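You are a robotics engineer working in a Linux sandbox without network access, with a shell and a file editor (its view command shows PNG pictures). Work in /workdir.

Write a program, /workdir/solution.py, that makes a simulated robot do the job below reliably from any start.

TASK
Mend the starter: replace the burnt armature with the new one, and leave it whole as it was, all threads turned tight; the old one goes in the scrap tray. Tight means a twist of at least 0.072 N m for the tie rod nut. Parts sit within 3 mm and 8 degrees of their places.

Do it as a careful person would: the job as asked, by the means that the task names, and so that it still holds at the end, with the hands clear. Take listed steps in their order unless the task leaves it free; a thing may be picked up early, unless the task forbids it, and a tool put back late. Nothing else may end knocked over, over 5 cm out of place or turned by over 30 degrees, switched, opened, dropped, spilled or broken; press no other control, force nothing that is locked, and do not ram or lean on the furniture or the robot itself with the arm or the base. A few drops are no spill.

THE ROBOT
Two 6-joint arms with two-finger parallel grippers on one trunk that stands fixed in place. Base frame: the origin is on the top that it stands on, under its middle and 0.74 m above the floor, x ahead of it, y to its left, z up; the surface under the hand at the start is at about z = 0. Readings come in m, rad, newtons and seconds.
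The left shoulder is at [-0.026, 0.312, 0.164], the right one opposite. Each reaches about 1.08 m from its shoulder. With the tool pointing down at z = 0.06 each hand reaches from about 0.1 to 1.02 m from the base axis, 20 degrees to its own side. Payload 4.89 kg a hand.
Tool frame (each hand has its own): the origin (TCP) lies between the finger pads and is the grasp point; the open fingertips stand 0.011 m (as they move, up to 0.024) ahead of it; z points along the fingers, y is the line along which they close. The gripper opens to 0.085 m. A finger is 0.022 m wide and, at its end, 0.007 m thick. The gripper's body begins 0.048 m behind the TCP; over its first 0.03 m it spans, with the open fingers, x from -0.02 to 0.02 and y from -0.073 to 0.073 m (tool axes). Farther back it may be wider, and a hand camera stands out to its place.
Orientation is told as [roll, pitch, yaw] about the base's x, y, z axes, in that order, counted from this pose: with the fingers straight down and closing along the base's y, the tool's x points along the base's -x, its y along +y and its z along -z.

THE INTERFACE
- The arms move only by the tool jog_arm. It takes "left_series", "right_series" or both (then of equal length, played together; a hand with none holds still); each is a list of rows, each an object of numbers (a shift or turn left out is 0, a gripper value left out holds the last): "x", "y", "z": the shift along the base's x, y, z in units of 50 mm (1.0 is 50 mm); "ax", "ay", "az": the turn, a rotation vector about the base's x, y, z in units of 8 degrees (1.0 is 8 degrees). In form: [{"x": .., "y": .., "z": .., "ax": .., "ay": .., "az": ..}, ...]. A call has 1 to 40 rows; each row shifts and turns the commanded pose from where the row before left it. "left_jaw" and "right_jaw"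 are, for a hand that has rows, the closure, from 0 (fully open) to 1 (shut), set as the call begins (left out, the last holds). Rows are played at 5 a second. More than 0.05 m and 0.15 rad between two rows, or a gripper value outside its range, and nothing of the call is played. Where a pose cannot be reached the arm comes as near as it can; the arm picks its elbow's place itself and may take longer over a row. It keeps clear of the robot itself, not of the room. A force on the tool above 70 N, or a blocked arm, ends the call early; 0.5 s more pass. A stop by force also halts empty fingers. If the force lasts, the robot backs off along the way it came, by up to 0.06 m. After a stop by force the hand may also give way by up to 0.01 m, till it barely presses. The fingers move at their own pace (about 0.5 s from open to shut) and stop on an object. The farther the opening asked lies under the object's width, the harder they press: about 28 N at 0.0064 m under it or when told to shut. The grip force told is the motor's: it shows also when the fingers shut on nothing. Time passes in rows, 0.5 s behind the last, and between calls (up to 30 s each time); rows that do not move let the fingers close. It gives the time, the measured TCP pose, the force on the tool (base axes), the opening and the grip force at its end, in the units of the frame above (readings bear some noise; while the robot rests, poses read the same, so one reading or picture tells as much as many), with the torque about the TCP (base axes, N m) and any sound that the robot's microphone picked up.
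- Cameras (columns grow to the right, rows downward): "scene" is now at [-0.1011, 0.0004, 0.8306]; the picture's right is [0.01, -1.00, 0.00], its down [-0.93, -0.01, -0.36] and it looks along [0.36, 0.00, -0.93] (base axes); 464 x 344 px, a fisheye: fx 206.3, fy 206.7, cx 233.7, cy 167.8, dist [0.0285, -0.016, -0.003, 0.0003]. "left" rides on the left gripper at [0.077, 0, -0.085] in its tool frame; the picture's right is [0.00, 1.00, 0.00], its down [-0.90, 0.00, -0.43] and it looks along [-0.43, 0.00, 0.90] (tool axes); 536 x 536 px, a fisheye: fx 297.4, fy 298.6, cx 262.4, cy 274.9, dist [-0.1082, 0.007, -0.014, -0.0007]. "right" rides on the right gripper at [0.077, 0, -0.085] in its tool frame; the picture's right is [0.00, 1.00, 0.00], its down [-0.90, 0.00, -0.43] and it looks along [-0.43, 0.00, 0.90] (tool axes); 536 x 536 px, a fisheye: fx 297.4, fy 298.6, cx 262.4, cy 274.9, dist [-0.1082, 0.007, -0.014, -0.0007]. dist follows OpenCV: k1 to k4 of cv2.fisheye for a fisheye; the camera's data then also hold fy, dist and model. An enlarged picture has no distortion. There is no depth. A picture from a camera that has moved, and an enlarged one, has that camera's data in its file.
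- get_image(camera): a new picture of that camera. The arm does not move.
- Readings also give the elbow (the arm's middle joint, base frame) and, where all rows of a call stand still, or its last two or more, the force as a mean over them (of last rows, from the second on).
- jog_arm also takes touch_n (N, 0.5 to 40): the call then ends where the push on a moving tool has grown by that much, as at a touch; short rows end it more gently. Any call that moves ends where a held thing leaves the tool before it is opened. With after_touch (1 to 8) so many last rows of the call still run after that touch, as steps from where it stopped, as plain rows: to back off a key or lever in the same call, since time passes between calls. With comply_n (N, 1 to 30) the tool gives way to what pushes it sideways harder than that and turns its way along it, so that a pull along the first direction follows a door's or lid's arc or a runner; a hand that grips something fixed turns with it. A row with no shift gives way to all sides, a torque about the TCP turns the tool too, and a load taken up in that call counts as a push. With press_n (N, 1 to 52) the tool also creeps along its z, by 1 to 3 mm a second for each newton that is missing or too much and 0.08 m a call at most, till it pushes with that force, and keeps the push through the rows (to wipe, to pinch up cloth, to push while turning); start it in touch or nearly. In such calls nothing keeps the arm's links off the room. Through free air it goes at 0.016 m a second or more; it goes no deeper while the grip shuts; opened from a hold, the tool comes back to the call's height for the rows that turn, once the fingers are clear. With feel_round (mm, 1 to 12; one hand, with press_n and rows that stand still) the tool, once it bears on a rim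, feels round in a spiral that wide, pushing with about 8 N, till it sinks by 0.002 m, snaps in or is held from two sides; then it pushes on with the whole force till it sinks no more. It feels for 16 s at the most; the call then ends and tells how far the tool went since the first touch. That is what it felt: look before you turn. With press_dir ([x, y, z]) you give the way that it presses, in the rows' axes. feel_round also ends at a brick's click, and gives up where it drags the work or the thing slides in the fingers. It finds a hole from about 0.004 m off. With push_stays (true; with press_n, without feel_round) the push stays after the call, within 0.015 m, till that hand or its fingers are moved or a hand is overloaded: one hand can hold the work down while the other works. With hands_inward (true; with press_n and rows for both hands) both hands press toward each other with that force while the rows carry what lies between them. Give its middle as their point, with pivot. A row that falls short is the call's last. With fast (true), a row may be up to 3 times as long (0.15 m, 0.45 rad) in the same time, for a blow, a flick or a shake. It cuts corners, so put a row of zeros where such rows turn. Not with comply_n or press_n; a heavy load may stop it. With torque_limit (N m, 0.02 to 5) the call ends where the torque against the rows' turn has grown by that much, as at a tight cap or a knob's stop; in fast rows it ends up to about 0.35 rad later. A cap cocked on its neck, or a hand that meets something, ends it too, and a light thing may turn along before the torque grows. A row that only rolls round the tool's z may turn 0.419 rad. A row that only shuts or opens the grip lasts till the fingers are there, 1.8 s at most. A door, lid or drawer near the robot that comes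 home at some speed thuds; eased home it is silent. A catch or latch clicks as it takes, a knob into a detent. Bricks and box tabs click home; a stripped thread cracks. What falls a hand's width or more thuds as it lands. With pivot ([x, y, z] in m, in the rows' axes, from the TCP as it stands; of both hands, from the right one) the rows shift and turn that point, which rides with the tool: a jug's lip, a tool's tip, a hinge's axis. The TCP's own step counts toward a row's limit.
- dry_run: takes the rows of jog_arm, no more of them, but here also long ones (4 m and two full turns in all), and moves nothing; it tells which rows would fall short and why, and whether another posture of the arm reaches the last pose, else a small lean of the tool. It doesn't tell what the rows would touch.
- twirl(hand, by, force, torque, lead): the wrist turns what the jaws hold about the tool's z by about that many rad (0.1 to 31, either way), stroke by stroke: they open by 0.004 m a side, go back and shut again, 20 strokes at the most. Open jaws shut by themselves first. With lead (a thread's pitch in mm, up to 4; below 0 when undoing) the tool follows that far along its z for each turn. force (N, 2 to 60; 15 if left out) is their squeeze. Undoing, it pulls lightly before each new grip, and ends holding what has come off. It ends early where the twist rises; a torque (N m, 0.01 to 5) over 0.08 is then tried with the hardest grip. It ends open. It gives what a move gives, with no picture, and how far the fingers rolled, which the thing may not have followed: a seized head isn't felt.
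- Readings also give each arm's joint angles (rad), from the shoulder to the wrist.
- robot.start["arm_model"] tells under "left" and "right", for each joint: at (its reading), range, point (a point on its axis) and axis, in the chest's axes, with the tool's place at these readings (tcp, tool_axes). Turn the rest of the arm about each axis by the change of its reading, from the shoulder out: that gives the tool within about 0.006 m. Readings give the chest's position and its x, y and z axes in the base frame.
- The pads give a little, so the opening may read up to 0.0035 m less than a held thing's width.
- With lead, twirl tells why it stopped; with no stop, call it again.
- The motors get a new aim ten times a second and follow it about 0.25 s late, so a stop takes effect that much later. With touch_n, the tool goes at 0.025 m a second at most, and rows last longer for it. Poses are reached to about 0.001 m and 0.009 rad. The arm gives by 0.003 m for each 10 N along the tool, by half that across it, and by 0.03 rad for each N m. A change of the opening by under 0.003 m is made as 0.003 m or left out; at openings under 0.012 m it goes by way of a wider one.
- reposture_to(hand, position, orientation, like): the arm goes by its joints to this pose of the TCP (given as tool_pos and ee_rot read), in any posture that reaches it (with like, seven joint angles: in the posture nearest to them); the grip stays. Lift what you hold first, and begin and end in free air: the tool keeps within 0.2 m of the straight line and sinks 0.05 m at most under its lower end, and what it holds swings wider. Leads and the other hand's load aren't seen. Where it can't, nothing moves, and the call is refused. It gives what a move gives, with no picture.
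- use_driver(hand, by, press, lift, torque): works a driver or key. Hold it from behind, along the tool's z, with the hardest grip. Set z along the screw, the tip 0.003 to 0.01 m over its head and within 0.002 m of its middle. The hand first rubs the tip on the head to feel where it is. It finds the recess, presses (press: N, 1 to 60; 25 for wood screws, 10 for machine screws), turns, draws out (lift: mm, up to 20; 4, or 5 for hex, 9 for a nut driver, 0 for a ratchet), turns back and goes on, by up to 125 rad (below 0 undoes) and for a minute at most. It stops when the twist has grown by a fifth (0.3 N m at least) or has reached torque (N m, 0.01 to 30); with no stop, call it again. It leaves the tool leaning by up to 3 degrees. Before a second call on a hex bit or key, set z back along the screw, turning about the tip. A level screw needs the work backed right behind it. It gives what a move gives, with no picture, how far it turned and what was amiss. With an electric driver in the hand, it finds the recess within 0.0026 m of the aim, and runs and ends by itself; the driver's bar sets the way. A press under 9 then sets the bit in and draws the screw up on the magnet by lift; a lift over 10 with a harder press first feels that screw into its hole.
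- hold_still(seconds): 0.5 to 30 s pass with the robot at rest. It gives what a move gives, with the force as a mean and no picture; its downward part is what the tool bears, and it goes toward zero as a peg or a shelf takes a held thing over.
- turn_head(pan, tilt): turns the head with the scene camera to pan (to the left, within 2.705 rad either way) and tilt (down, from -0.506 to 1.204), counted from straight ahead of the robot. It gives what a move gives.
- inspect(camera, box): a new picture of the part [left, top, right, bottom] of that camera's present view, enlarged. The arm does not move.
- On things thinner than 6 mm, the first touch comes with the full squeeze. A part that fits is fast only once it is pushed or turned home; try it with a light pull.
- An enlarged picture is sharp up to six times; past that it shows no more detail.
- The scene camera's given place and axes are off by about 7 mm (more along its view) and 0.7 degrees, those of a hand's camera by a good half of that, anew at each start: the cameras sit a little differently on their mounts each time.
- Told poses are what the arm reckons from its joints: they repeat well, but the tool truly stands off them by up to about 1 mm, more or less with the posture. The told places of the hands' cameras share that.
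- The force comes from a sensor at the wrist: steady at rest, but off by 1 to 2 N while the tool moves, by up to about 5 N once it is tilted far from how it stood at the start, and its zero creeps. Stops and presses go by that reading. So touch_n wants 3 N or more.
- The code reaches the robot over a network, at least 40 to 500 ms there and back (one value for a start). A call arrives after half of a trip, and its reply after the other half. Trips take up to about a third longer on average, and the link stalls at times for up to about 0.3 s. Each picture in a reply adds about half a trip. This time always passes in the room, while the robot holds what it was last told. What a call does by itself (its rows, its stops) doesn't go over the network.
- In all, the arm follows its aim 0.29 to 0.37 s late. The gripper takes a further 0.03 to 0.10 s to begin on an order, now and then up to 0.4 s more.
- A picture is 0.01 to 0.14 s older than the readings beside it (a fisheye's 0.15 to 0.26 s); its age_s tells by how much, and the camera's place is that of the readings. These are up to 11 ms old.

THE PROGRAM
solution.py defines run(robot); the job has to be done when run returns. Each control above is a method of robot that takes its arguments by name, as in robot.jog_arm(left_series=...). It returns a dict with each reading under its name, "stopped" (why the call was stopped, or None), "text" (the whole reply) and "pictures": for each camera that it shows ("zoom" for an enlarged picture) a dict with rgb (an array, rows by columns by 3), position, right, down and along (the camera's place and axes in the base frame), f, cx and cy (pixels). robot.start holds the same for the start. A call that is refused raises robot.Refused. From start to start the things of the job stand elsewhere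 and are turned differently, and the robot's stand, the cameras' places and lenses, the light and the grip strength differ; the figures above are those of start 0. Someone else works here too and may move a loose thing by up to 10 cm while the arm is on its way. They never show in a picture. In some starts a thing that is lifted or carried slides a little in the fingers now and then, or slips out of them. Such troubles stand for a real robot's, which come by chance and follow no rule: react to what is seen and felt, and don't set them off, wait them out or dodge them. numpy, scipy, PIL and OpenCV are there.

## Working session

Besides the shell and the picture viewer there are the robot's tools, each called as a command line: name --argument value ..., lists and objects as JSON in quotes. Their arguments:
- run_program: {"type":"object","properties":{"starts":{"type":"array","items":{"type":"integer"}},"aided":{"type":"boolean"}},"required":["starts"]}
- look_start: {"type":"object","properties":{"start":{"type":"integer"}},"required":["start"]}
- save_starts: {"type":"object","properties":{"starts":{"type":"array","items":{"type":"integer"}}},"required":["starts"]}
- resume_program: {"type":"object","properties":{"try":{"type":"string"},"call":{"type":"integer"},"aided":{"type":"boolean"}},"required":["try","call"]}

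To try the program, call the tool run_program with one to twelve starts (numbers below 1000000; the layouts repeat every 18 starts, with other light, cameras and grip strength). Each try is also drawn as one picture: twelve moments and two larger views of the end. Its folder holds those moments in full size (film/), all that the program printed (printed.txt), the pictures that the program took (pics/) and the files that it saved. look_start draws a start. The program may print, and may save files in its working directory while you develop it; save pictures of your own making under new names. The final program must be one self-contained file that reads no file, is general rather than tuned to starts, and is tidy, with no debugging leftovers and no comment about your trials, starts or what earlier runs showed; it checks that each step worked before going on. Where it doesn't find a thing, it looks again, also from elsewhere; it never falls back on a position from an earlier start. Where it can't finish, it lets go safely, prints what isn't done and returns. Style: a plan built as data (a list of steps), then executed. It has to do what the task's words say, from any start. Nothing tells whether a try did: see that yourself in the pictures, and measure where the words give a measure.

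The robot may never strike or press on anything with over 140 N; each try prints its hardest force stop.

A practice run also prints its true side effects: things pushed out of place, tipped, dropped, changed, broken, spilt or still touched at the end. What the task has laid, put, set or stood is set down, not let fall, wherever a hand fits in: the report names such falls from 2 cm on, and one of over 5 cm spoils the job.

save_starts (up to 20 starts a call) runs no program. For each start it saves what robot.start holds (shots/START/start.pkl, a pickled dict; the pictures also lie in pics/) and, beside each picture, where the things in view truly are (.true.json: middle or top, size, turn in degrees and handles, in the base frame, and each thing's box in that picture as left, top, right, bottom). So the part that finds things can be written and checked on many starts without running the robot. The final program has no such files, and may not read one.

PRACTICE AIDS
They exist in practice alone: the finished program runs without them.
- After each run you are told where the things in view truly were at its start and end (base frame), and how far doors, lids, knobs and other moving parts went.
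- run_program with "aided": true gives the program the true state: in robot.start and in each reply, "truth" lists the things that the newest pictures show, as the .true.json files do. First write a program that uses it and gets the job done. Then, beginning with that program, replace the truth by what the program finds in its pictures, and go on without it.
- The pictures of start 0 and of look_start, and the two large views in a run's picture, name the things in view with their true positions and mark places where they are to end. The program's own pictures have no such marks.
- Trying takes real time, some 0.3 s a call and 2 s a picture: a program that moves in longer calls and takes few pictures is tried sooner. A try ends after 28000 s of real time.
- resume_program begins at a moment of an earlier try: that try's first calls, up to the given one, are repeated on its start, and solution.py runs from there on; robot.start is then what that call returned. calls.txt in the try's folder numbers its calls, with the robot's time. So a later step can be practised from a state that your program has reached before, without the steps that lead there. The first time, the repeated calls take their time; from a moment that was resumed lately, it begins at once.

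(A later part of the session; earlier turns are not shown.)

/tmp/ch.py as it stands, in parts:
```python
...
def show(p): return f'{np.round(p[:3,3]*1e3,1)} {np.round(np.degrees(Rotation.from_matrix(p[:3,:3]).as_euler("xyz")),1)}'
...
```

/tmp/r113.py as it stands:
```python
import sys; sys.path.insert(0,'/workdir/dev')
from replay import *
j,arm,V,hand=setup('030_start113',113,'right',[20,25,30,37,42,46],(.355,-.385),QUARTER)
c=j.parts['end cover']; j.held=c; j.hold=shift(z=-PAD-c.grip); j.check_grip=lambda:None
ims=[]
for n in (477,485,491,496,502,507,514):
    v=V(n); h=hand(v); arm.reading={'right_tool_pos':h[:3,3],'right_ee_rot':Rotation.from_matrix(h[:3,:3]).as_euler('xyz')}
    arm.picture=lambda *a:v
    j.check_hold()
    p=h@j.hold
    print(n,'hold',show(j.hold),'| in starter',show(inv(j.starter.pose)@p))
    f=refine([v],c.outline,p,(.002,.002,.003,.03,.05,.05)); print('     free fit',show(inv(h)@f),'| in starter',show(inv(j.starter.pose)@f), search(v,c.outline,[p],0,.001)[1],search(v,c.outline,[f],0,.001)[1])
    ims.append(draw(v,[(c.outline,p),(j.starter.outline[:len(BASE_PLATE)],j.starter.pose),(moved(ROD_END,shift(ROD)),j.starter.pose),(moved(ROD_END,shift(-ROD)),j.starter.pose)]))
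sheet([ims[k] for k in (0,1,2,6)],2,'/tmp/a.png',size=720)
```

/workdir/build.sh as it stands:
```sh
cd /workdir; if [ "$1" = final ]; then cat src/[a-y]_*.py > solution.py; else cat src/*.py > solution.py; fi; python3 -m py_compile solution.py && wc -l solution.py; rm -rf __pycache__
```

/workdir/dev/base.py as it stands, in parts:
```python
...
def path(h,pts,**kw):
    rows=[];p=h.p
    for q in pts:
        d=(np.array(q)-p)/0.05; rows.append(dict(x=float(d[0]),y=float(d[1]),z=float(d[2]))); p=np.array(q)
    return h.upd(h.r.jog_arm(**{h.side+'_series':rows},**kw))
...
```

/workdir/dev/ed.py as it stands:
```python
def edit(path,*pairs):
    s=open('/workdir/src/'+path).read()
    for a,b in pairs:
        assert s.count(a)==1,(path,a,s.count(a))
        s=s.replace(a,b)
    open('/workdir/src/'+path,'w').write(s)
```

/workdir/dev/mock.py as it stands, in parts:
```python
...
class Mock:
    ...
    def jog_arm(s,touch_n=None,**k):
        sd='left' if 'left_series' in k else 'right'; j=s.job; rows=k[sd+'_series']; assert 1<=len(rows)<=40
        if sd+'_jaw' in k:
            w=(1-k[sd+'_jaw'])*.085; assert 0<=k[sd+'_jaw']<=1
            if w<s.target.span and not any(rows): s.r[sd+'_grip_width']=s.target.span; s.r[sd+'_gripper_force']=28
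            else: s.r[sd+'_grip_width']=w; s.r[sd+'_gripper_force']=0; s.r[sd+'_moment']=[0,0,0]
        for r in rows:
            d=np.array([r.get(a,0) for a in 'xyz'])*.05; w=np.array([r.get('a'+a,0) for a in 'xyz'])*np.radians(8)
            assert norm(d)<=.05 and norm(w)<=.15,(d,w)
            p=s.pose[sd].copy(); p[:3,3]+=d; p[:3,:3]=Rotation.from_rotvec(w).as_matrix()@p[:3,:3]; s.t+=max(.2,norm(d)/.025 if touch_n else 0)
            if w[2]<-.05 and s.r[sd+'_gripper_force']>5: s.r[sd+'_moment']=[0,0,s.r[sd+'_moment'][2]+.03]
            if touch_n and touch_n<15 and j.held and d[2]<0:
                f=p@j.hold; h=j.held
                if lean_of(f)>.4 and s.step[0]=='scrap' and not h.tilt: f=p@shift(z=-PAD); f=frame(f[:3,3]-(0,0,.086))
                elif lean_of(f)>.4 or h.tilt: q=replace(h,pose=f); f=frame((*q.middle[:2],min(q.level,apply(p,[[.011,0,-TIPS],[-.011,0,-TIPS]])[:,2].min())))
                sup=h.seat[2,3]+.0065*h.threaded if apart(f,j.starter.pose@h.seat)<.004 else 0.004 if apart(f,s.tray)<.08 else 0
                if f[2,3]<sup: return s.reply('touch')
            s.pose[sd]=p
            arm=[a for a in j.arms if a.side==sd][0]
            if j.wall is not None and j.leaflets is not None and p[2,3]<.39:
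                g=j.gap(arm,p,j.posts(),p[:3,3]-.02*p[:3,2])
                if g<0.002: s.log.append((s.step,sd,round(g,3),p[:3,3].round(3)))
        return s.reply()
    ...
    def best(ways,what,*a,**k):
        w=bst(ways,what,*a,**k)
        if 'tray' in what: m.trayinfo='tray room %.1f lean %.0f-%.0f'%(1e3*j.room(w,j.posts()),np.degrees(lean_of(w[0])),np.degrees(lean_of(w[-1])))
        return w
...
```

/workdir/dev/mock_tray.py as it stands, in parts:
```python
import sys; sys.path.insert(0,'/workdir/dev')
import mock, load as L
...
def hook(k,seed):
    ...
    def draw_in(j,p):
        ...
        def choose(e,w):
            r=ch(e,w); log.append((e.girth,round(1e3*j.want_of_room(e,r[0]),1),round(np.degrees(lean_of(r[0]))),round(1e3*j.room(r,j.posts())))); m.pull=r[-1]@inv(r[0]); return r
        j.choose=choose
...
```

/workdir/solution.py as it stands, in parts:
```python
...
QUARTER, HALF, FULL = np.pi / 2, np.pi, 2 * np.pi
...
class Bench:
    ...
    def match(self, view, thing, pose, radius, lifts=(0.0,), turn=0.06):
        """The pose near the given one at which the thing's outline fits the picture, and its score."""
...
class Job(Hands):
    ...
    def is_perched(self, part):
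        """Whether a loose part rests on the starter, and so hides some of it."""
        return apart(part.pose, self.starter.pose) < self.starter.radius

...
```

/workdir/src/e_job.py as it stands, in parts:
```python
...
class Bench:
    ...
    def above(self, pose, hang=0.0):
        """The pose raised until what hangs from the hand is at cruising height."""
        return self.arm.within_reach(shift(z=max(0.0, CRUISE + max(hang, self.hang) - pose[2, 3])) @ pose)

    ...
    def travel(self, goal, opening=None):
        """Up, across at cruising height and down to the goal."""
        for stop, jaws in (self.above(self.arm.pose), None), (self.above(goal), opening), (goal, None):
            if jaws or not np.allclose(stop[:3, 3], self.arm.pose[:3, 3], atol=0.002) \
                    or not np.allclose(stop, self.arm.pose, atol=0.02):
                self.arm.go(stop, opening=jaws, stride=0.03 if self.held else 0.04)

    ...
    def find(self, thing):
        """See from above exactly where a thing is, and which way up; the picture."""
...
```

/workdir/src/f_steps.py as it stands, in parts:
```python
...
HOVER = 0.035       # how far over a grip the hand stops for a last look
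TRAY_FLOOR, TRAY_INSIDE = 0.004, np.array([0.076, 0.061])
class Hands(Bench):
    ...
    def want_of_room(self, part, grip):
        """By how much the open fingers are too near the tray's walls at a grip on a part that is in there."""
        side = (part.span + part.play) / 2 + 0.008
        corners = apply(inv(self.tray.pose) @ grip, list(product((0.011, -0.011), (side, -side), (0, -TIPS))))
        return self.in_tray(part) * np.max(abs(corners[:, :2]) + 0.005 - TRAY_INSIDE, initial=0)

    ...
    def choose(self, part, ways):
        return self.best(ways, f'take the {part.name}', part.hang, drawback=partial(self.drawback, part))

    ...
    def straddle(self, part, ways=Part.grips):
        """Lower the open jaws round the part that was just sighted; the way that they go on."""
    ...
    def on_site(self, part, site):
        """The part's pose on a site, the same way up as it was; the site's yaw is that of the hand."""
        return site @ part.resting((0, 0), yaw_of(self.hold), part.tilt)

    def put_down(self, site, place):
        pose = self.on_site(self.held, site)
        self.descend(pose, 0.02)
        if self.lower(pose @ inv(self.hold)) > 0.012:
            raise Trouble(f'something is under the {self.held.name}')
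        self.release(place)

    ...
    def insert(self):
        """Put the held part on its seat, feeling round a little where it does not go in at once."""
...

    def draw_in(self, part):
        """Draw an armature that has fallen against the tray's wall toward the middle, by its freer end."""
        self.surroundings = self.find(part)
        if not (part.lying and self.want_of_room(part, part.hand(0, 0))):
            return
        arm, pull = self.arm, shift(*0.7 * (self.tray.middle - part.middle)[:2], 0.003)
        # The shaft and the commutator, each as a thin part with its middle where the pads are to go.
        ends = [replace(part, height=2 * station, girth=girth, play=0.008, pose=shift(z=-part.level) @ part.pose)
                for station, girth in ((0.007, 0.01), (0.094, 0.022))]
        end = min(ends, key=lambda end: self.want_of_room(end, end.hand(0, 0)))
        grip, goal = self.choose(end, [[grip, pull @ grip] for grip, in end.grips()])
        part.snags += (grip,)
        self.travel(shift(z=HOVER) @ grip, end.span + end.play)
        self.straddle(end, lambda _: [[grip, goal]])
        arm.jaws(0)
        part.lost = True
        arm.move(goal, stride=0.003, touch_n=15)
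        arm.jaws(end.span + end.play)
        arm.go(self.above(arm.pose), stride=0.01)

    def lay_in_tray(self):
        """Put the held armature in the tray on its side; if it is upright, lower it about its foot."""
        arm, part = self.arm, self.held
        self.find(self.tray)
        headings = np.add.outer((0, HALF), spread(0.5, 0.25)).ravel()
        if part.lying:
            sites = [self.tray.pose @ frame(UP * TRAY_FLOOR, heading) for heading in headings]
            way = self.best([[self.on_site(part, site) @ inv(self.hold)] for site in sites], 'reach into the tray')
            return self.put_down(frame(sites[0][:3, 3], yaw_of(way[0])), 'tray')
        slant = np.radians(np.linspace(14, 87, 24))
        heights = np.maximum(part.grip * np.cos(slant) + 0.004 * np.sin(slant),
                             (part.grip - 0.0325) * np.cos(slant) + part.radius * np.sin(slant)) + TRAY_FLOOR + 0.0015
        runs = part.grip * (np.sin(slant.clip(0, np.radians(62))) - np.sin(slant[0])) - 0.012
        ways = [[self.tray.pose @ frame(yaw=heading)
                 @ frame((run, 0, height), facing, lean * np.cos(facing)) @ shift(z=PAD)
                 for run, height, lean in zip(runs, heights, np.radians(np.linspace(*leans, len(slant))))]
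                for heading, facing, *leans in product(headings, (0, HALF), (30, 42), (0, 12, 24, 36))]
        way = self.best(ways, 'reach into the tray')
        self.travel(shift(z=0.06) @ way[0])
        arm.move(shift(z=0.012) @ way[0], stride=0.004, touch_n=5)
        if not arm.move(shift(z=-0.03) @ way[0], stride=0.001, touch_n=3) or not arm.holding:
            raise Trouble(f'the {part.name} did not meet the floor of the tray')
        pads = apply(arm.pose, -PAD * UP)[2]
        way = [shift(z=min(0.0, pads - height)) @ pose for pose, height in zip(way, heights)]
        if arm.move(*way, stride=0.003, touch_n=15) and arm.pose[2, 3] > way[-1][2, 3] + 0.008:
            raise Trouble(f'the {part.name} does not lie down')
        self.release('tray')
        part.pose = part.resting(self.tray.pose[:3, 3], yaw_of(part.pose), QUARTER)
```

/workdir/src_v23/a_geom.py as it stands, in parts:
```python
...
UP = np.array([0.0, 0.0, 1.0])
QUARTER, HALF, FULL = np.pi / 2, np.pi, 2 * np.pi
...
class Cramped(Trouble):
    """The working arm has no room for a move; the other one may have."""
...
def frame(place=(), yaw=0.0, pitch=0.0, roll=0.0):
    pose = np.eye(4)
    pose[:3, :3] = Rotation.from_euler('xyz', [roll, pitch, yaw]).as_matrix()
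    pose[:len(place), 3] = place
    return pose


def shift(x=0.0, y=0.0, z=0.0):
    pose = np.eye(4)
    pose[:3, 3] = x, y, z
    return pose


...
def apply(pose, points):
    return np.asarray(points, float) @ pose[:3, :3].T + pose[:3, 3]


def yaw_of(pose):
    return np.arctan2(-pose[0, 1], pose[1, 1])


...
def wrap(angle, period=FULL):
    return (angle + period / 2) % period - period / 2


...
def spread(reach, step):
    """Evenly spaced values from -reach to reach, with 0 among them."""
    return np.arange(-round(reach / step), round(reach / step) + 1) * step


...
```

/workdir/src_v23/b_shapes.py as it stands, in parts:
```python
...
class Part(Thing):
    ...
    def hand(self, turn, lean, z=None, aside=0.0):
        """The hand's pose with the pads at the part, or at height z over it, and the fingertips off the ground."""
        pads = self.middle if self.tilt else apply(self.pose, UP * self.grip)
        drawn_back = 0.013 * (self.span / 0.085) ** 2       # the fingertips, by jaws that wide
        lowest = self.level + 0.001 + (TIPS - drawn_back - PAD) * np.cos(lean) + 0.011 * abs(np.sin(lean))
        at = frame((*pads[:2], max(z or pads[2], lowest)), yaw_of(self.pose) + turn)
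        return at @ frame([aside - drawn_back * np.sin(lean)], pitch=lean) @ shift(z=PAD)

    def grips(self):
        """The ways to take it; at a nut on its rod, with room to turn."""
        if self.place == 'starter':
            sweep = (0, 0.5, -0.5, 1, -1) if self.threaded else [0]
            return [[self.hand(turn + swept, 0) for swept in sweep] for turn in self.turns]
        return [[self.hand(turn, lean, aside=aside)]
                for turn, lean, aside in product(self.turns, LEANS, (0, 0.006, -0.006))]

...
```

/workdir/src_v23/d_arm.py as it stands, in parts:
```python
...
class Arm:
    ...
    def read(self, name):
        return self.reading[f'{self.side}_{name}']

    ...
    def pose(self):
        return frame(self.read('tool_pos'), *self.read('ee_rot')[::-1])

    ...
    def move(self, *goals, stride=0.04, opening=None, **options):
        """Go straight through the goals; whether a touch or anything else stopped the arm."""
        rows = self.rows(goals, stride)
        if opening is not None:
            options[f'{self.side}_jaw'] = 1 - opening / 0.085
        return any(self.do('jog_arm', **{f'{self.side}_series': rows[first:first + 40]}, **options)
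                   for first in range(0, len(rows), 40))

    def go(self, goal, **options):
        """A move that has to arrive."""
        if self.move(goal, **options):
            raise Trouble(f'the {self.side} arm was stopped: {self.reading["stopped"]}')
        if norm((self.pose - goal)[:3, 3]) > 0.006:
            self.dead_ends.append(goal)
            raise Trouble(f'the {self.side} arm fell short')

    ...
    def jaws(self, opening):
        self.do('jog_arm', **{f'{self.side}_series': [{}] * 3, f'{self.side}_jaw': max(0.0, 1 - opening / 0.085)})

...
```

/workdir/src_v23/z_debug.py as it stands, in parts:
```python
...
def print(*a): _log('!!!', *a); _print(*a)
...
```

View /tmp/a.png

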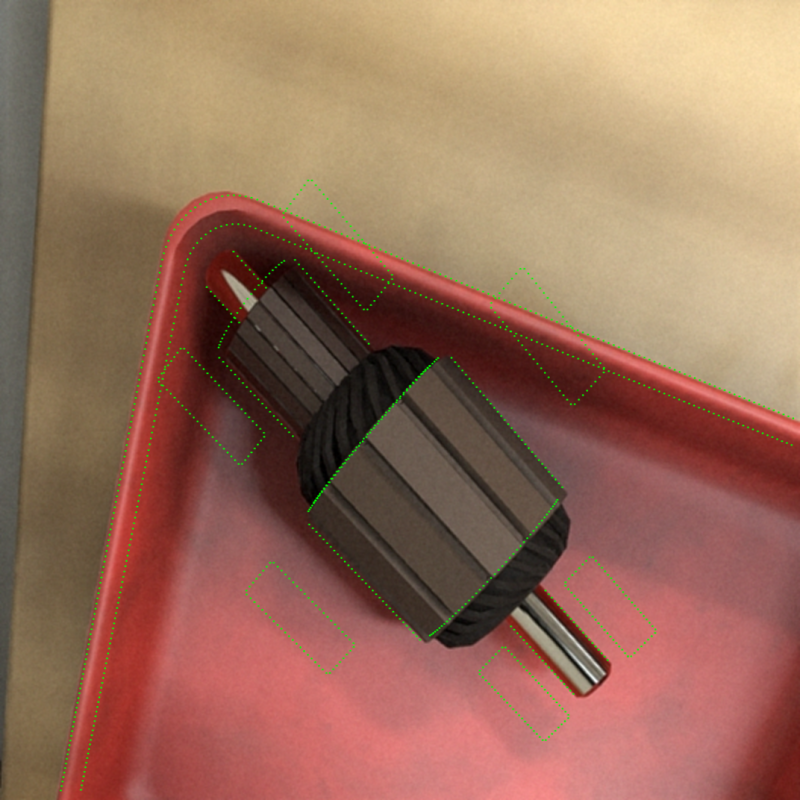

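```bash
cd /workdir; python3 - <<'E'
import sys,re; sys.path.insert(0,'/workdir/dev'); from ed import edit
s=open('src/f_steps.py').read()
a=s.index('    def draw_in(self, part):'); b=s.index('    def lay_in_tray(self):')
s=s[:a]+'''    def drag(self, part, way):
        """Grip a part at the first pose of the way, draw it to the last one and let go."""
        arm = self.arm
        self.travel(shift(z=HOVER) @ way[0], part.span + part.play)
        self.straddle(part, lambda _: [way])
        arm.jaws(0)
        arm.move(way[-1], stride=0.003, touch_n=15)
        arm.jaws(part.span + part.play)
        arm.go(self.above(arm.pose), stride=0.01)

    def draw_in(self, part):
        """Draw an armature that has fallen against the tray's wall toward the middle, by its freer end."""
        self.surroundings = self.find(part)
        if not (part.lying and self.want_of_room(part, part.hand(0, 0))):
            return
        pull = shift(*0.7 * (self.tray.middle - part.middle)[:2], 0.003)
        # The commutator and the shaft, each as a thin part with its middle where the pads are to go.
        ends = [replace(part, height=2 * station, girth=girth, play=0.008, pose=shift(z=-part.level) @ part.pose)
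                for station, girth in ((0.094, 0.022), (0.007, 0.01))]
        for end in sorted(ends, key=lambda end: self.want_of_room(end, end.hand(0, 0))):
            with suppress(Cramped):
                ways = [[grip, pull @ grip] for grip, in end.grips() if self.want_of_room(end, grip) < 0.005]
                way = self.choose(end, ways)
                part.lost, part.snags = True, (*part.snags, way[0])
                return self.drag(end, way)
        raise Cramped(f'the {self.arm.side} arm has no room to draw the {part.name} from the wall')

'''+s[b:]
open('src/f_steps.py','w').write(s)
edit('f_steps.py',
("""        headings = np.add.outer((0, HALF), spread(0.5, 0.25)).ravel()
        if part.lying:
            sites = [self.tray.pose @ frame(UP * TRAY_FLOOR, heading) for heading in headings]
            way = self.best([[self.on_site(part, site) @ inv(self.hold)] for site in sites], 'reach into the tray')
            return self.put_down(frame(sites[0][:3, 3], yaw_of(way[0])), 'tray')
""","""        if part.lying:
            floor = self.tray.pose @ shift(z=TRAY_FLOOR)
            ways = [[self.on_site(part, floor @ frame(yaw=yaw)) @ inv(self.hold)] for yaw in spread(HALF, HALF / 12)]
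            way = self.best(ways, 'reach into the tray', drawback=lambda pose: 0.012 * abs(pose[:3, 1] @ floor[:3, 0]))
            return self.put_down(frame(floor[:3, 3], yaw_of(way[0])), 'tray')
        headings = np.add.outer((0, HALF), spread(0.5, 0.25)).ravel()
"""))
s=open('dev/mock_tray.py').read()
s=s.replace("        lay(j)\n","        p=j.held; lay(j); print('   laid',(apply(inv(m.tray),p.middle)*1e3).round(),round(np.degrees(wrap(yaw_of(p.pose)-yaw_of(m.tray),HALF))))\n").replace("log.append((e.girth,round(1e3*j.want_of_room(e,r[0]),1)","log.append((e.girth,float(round(1e3*j.want_of_room(e,r[0]),1))")
open('dev/mock_tray.py','w').write(s)
E
(OMP_NUM_THREADS=1 python3 dev/mock_tray.py 0 1 2 3 4 5 6 7 8 > /tmp/a.txt 2>&1 & OMP_NUM_THREADS=1 python3 dev/mock_tray.py 9 10 11 12 13 14 15 16 17 > /tmp/b.txt 2>&1; wait); cat /tmp/a.txt /tmp/b.txt | grep -v -e 'scrap: dropped' -e 'no room to draw' | uniq | cut -c1-130 | tr '\n' '|' | sed 's/|\( *draw\)/\n\1/g; s/  */ /g'
```

```text
The burnt armature fell into the tray and cannot be taken up again; it is left as it lies.|0 OK left real sim 184 cpu 3 lean 0 [] |The burnt armature fell into the tray and cannot be taken up again; it is left as it lies.|0 OK left real sim 182 cpu 3 lean 0 [] 
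 draw left [(0.01, 1.4, 0, 17)] then want 0.0| laid [ 0. -0. 20.] 0|1 OK left real sim 150 cpu 3 lean 10 tray room 20.0 lean 10-10 [] 
 draw left [(0.022, 2.0, 0, 20)] then want 0.0| laid [ 0. -0. 20.] 0|1 OK left real sim 168 cpu 3 lean 10 tray room 20.0 lean 10-10 [] 
 draw left [] then want 0.0| laid [ 0. 0. 20.] 0|2 OK left real sim 129 cpu 3 lean 10 tray room 20.0 lean 10-10 [] 
 draw left [(0.01, 0.0, 0, 20)] then want 0.0| laid [ 0. 0. 20.] 0|2 OK left real sim 163 cpu 4 lean 0 tray room 20.0 lean 0-0 [] 
 draw left [(0.022, 0.0, 10, 20)] then want 0.0| laid [ 0. -0. 20.] 0|3 OK left real sim 152 cpu 3 lean 10 tray room 20.0 lean 0-0 [] |The burnt armature fell into the tray and cannot be taken up again; it is left as it lies.|3 OK left real sim 183 cpu 3 lean 0 [] |The burnt armature fell into the tray and cannot be taken up again; it is left as it lies.|4 OK left real sim 177 cpu 3 lean 0 [] 
 draw right [(0.022, 0.0, 20, 13)] then want 0.0| laid [ 0. 0. 20.] -45|4 OK left real sim 155 cpu 3 lean 20 tray room 20.0 lean 20-20 [] 
 draw right [(0.022, 0.0, 0, 20)] then want 0.0| laid [ 0. -0. 20.] 0|5 OK right real sim 130 cpu 4 lean 0 tray room 20.0 lean 0-0 [] ['starter motor leaflet'] 
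 draw right [(0.01, 0.0, 0, 20)] then want 0.0| laid [ 0. -0. 20.] 0|5 OK right real sim 129 cpu 4 lean 0 tray room 20.0 lean 0-0 [] ['starter motor leaflet'] 
 draw left [(0.01, 1.4, 30, 7)] then want 0.0| laid [ 0. 0. 20.] 0|6 OK left real sim 147 cpu 3 lean 30 tray room 20.0 lean 0-0 [] 
 draw left [(0.01, 1.4, 10, 11)] then want 0.0| laid [ 0. 0. 20.] 0|6 OK left real sim 156 cpu 3 lean 10 tray room 20.0 lean 0-0 [] 
 draw left [] then want 0.0| laid [ 0. 0. 20.] 0|7 OK left real sim 110 cpu 3 lean 0 tray room 20.0 lean 0-0 [] 
 draw left [(0.022, 0.0, 0, 20)] then want 0.0| laid [ 0. 0. 20.] 0|7 OK left real sim 128 cpu 4 lean 0 tray room 20.0 lean 0-0 [] 
 draw left [(0.022, 0.0, 10, 20)] then want 0.0| laid [ 0. 0. 20.] -15|8 OK left real sim 153 cpu 2 lean 20 tray room 20.0 lean 20-20 [] 
 draw left [(0.01, 3.5, 30, 16)] then want 0.0| laid [-5. -2. 20.] 15|8 OK left real sim 157 cpu 2 lean 30 tray room 20.0 lean 10-10 [] |The burnt armature fell into the tray and cannot be taken up again; it is left as it lies.|9 OK left real sim 182 cpu 4 lean 0 [] ['scrap tray'] 
 draw left [] then want 0.0| laid [-0. 0. 20.] 0|9 OK left real sim 134 cpu 3 lean 10 tray room 20.0 lean 10-10 [] ['scrap tray'] 
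 draw right [(0.022, 0.0, 20, 20)] then want 0.0| laid [ 0. 0. 20.] 0|10 OK left real sim 152 cpu 3 lean 20 tray room 20.0 lean 20-20 [] 
 draw left [] then want 0.0| laid [ 0. 0. 20.] 0|10 OK left real sim 127 cpu 2 lean 30 tray room 20.0 lean 30-30 [] 
 draw right [(0.01, 1.5, 0, 14)] then want 0.0| laid [ 0. -0. 20.] -30|11 OK left real sim 151 cpu 3 lean 20 tray room 20.0 lean 20-20 [] 
 draw right [(0.01, 0.0, 0, 0)] then want 0.0| laid [ 0. -0. 20.] -45|11 OK left real sim 162 cpu 3 lean 10 tray room 9.9 lean 10-10 [] {('scrap', 'burnt armature'): ('right', np.float64(0.0), array(
 draw left [(0.01, 0.0, 0, 20)] then want 0.0| laid [-0. 0. 20.] 0|12 OK left real sim 137 cpu 4 lean 0 tray room 20.0 lean 0-0 [] 
 draw left [(0.01, 1.4, 0, 20)] then want 0.0| laid [-0. 0. 20.] 0|12 OK left real sim 146 cpu 4 lean 0 tray room 20.0 lean 0-0 [] 
 draw left [(0.01, 1.4, 0, 20)] then want 0.0|scrap: the left arm has no room to reach into the tray
 draw right [] then want 0.0| laid [ 0. 0. 20.] 0|13 OK left real sim 229 cpu 5 lean 30 tray room 20.0 lean 30-30 [] 
 draw left [(0.01, 0.0, 10, 20)] then want 0.0|scrap: the left arm has no room to reach into the tray
 draw right [] then want 0.0| laid [ 0. 0. 20.] 0|13 OK left real sim 234 cpu 5 lean 30 tray room 20.0 lean 30-30 [] {('scrap', 'burnt armature'): ('left', np.float64(-0.008), arr
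 draw left [(0.01, 1.4, 10, 20)] then want 0.0| laid [-0. 0. 20.] 0|14 OK left real sim 152 cpu 3 lean 10 tray room 20.0 lean 0-0 [] 
 draw left [] then want 0.0| laid [ 0. 0. 20.] -15|14 OK left real sim 127 cpu 3 lean 10 tray room 20.0 lean 10-10 [] 
 draw right [(0.022, 0.0, 20, -2)] then want 0.0| laid [-0. 0. 20.] -15|15 OK left real sim 166 cpu 4 lean 20 tray room 20.0 lean 20-20 [] {('scrap', 'burnt armature'): ('left', np.float64(-0.01), arra|The burnt armature fell into the tray and cannot be taken up again; it is left as it lies.|15 OK left real sim 212 cpu 3 lean 0 [] {('scrap', 'burnt armature'): ('left', np.float64(-0.01), array([ 0.17, -0.45, 0.28]))}
 draw right [(0.01, 1.4, 0, 20)] then want 0.0| laid [ 0. -0. 20.] 0|16 OK right real sim 136 cpu 4 lean 0 tray room 20.0 lean 0-0 [] ['starter motor leaflet'] 
 draw right [(0.01, 1.4, 0, 0)] then want 0.0| laid [ 0. 0. 20.] 0|16 OK right real sim 133 cpu 3 lean 0 tray room 20.0 lean 0-0 [] ['starter motor leaflet'] {('scrap', 'burnt armature'): ('right',
 draw left [] then want 0.0| laid [ 0. 0. 20.] 0|17 OK left real sim 120 cpu 3 lean 0 tray room 20.0 lean 0-0 [] 
 draw left [(0.022, 2.1, 0, 18)] then want 0.0| laid [ 0. 0. 20.] 0|17 OK left real sim 144 cpu 3 lean 0 tray room 20.0 lean 0-0 [] |
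```

```bash
cd /workdir; sed -i 's/j.hold=shift(z=-PAD-c.grip)/j.hold=j.first_hold=shift(z=-PAD-c.grip)/' /tmp/r113.py; cat >> /tmp/r113.py <<'E'
j.held=None; j.leaflets=np.zeros((0,2)); c.place='loose'
for nm in ('first nut','second nut'): j.parts[nm].place='loose'; j.parts[nm].pose=frame((.34,-.27))
j.parts['burnt armature'].place='tray'; j.parts['new armature'].place='starter'
c.pose=frame((.355,-.385),-QUARTER); c.lost=True
def look(*a,**k):
    v=V(seq.pop(0)); h=hand(v); arm.reading={'right_tool_pos':h[:3,3],'right_ee_rot':Rotation.from_matrix(h[:3,:3]).as_euler('xyz')}; return v
j.look=look; seq=[524,528]
v=j.find(c); print('perched',show(c.pose),c.middle,j.is_perched(c),seq)
j.wall=-.75; j.surroundings=v; j.passable=lambda *a:True
print(show(j.choose(c,c.grips())[0]))
for n in (528,532,540): 
    v=V(n); p,s=j.match(v,c,c.pose,.008,turn=.13); print(n,show(p),s)
E
python3 /tmp/r113.py 2>&1 | grep -v free; (OMP_NUM_THREADS=1 python3 dev/mock.py 3 5 11 > /tmp/a.txt 2>&1 & OMP_NUM_THREADS=1 UPSET=1 python3 dev/mock.py 16 9 > /tmp/b.txt 2>&1; wait); cat /tmp/a.txt /tmp/b.txt | grep -v "is tight" | uniq | cut -c1-200; bash build.sh final;  awk 'length>120' solution.py
```

```text
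views 6 mount [-1.55  6.13  9.   -7.77  2.84 -0.28] starter [ 355.39 -384.96] 90.00589192175909
477 hold [  0.19   0.9  -30.19] rpy [-0.16 -1.1   5.32] | in starter [  1.13  -0.38 155.95] rpy [  -0.17   -0.96 -174.06]
485 hold [  0.19   0.9  -30.19] rpy [-0.16 -1.1   5.32] | in starter [  0.58   0.78 134.03] rpy [  0.07  -0.52 179.33]
491 hold [  0.57   0.59 -29.53] rpy [-0.57 -4.61  6.36] | in starter [  2.49  -0.17 134.22] rpy [  -0.59   -0.5  -179.57]
496 hold [  0.57   0.59 -29.53] rpy [-0.57 -4.61  6.36] | in starter [  2.27   0.88 134.44] rpy [  -0.61   -0.5  -179.57]
502 hold [  0.57   0.59 -29.53] rpy [-0.57 -4.61  6.36] | in starter [  3.76   1.28 133.74] rpy [  -0.61   -0.51 -179.57]
507 hold [  0.57   0.59 -29.53] rpy [-0.57 -4.61  6.36] | in starter [  1.69   1.85 134.52] rpy [  -0.59   -0.5  -179.58]
514 hold [ -1.3    0.22 -39.7 ] rpy [ 1.56  7.29 10.5 ] | in starter [  2.96   3.38 122.47] rpy [   1.69   11.04 -175.34]
perched [ 351.86 -384.06  118.  ] rpy [  0.     0.   -85.77] [ 0.35 -0.38  0.13] True []
[ 351.86 -384.06  146.5 ] rpy [  0.     0.   -85.77]
528 [ 351.86 -383.36  118.  ] rpy [  0.     0.   -85.77] 0.5978452563285828
532 [ 352.56 -384.06  118.  ] rpy [  0.     0.   -86.94] 0.6001899242401123
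540 [ 352.56 -384.06  118.  ] rpy [  0.     0.   -85.77] 0.5916568636894226
3 OK left real sim 1479 cpu 28 lean 0 tray room 20.0 lean 30-0 [(0.08, 0.09), (-0.1, 0.03), (-0.17, 0.05), (-0.21, 0.14)]  
5 OK right real sim 1525 cpu 29 lean 0 tray room 20.0 lean 30-0 [(-0.03, 0.1), (-0.03, 0.15), (-0.03, 0.22), (-0.09, 0.14)] ['starter motor leaflet'] 
11 OK left real sim 1659 cpu 27 lean 0 tray room 11.5 lean 42-24 [(-0.0, 0.11), (0.02, 0.15), (-0.18, 0.17), (0.1, 0.09)]  
fit: nothing bears the end cover
16 FAIL ('fit', 'end cover') right real sim 2747 cpu 89 lean 55 tray room 20.0 lean 30-0 newMr newTr bruMr bruTr endMr endMr endMr endMr endMr endMr endMr endMr endMr endMr endMr endMr endMr endMr end
fit: nothing bears the end cover
9 FAIL ('fit', 'end cover') left real sim 1970 cpu 67 lean 55 tray room 20.0 lean 30-0 newMl newTl bruTl endMl endMl endMl endMl endMl endMl endMl endMl endMl endMl endMl ['scrap tray'] {('fit', 'new 
1630 solution.py
```

```bash
cd /workdir; cp -r src src_v24; sed -i 's/min(q.level,apply(p/min(q.middle[2]-h.radius if h.flat and q.lying else q.level,apply(p/' dev/mock.py; (OMP_NUM_THREADS=1 UPSET=1 nohup nice python3 dev/mock.py 16 9 > /tmp/upset.txt 2>&1 &) ; tail -12 solution.py
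```

```text
    ('withdraw',),
]


def run(robot):
    job = Job(robot)
    for number, (step, *names) in enumerate(PLAN):
        if not job.carry_out(step, [job.parts[name] for name in names]):
            job.give_up()
            print('Not done:', '; '.join(' '.join(rest) for rest in PLAN[number:]))
            return
    print('The starter is mended and the burnt armature is in the scrap tray.')
```

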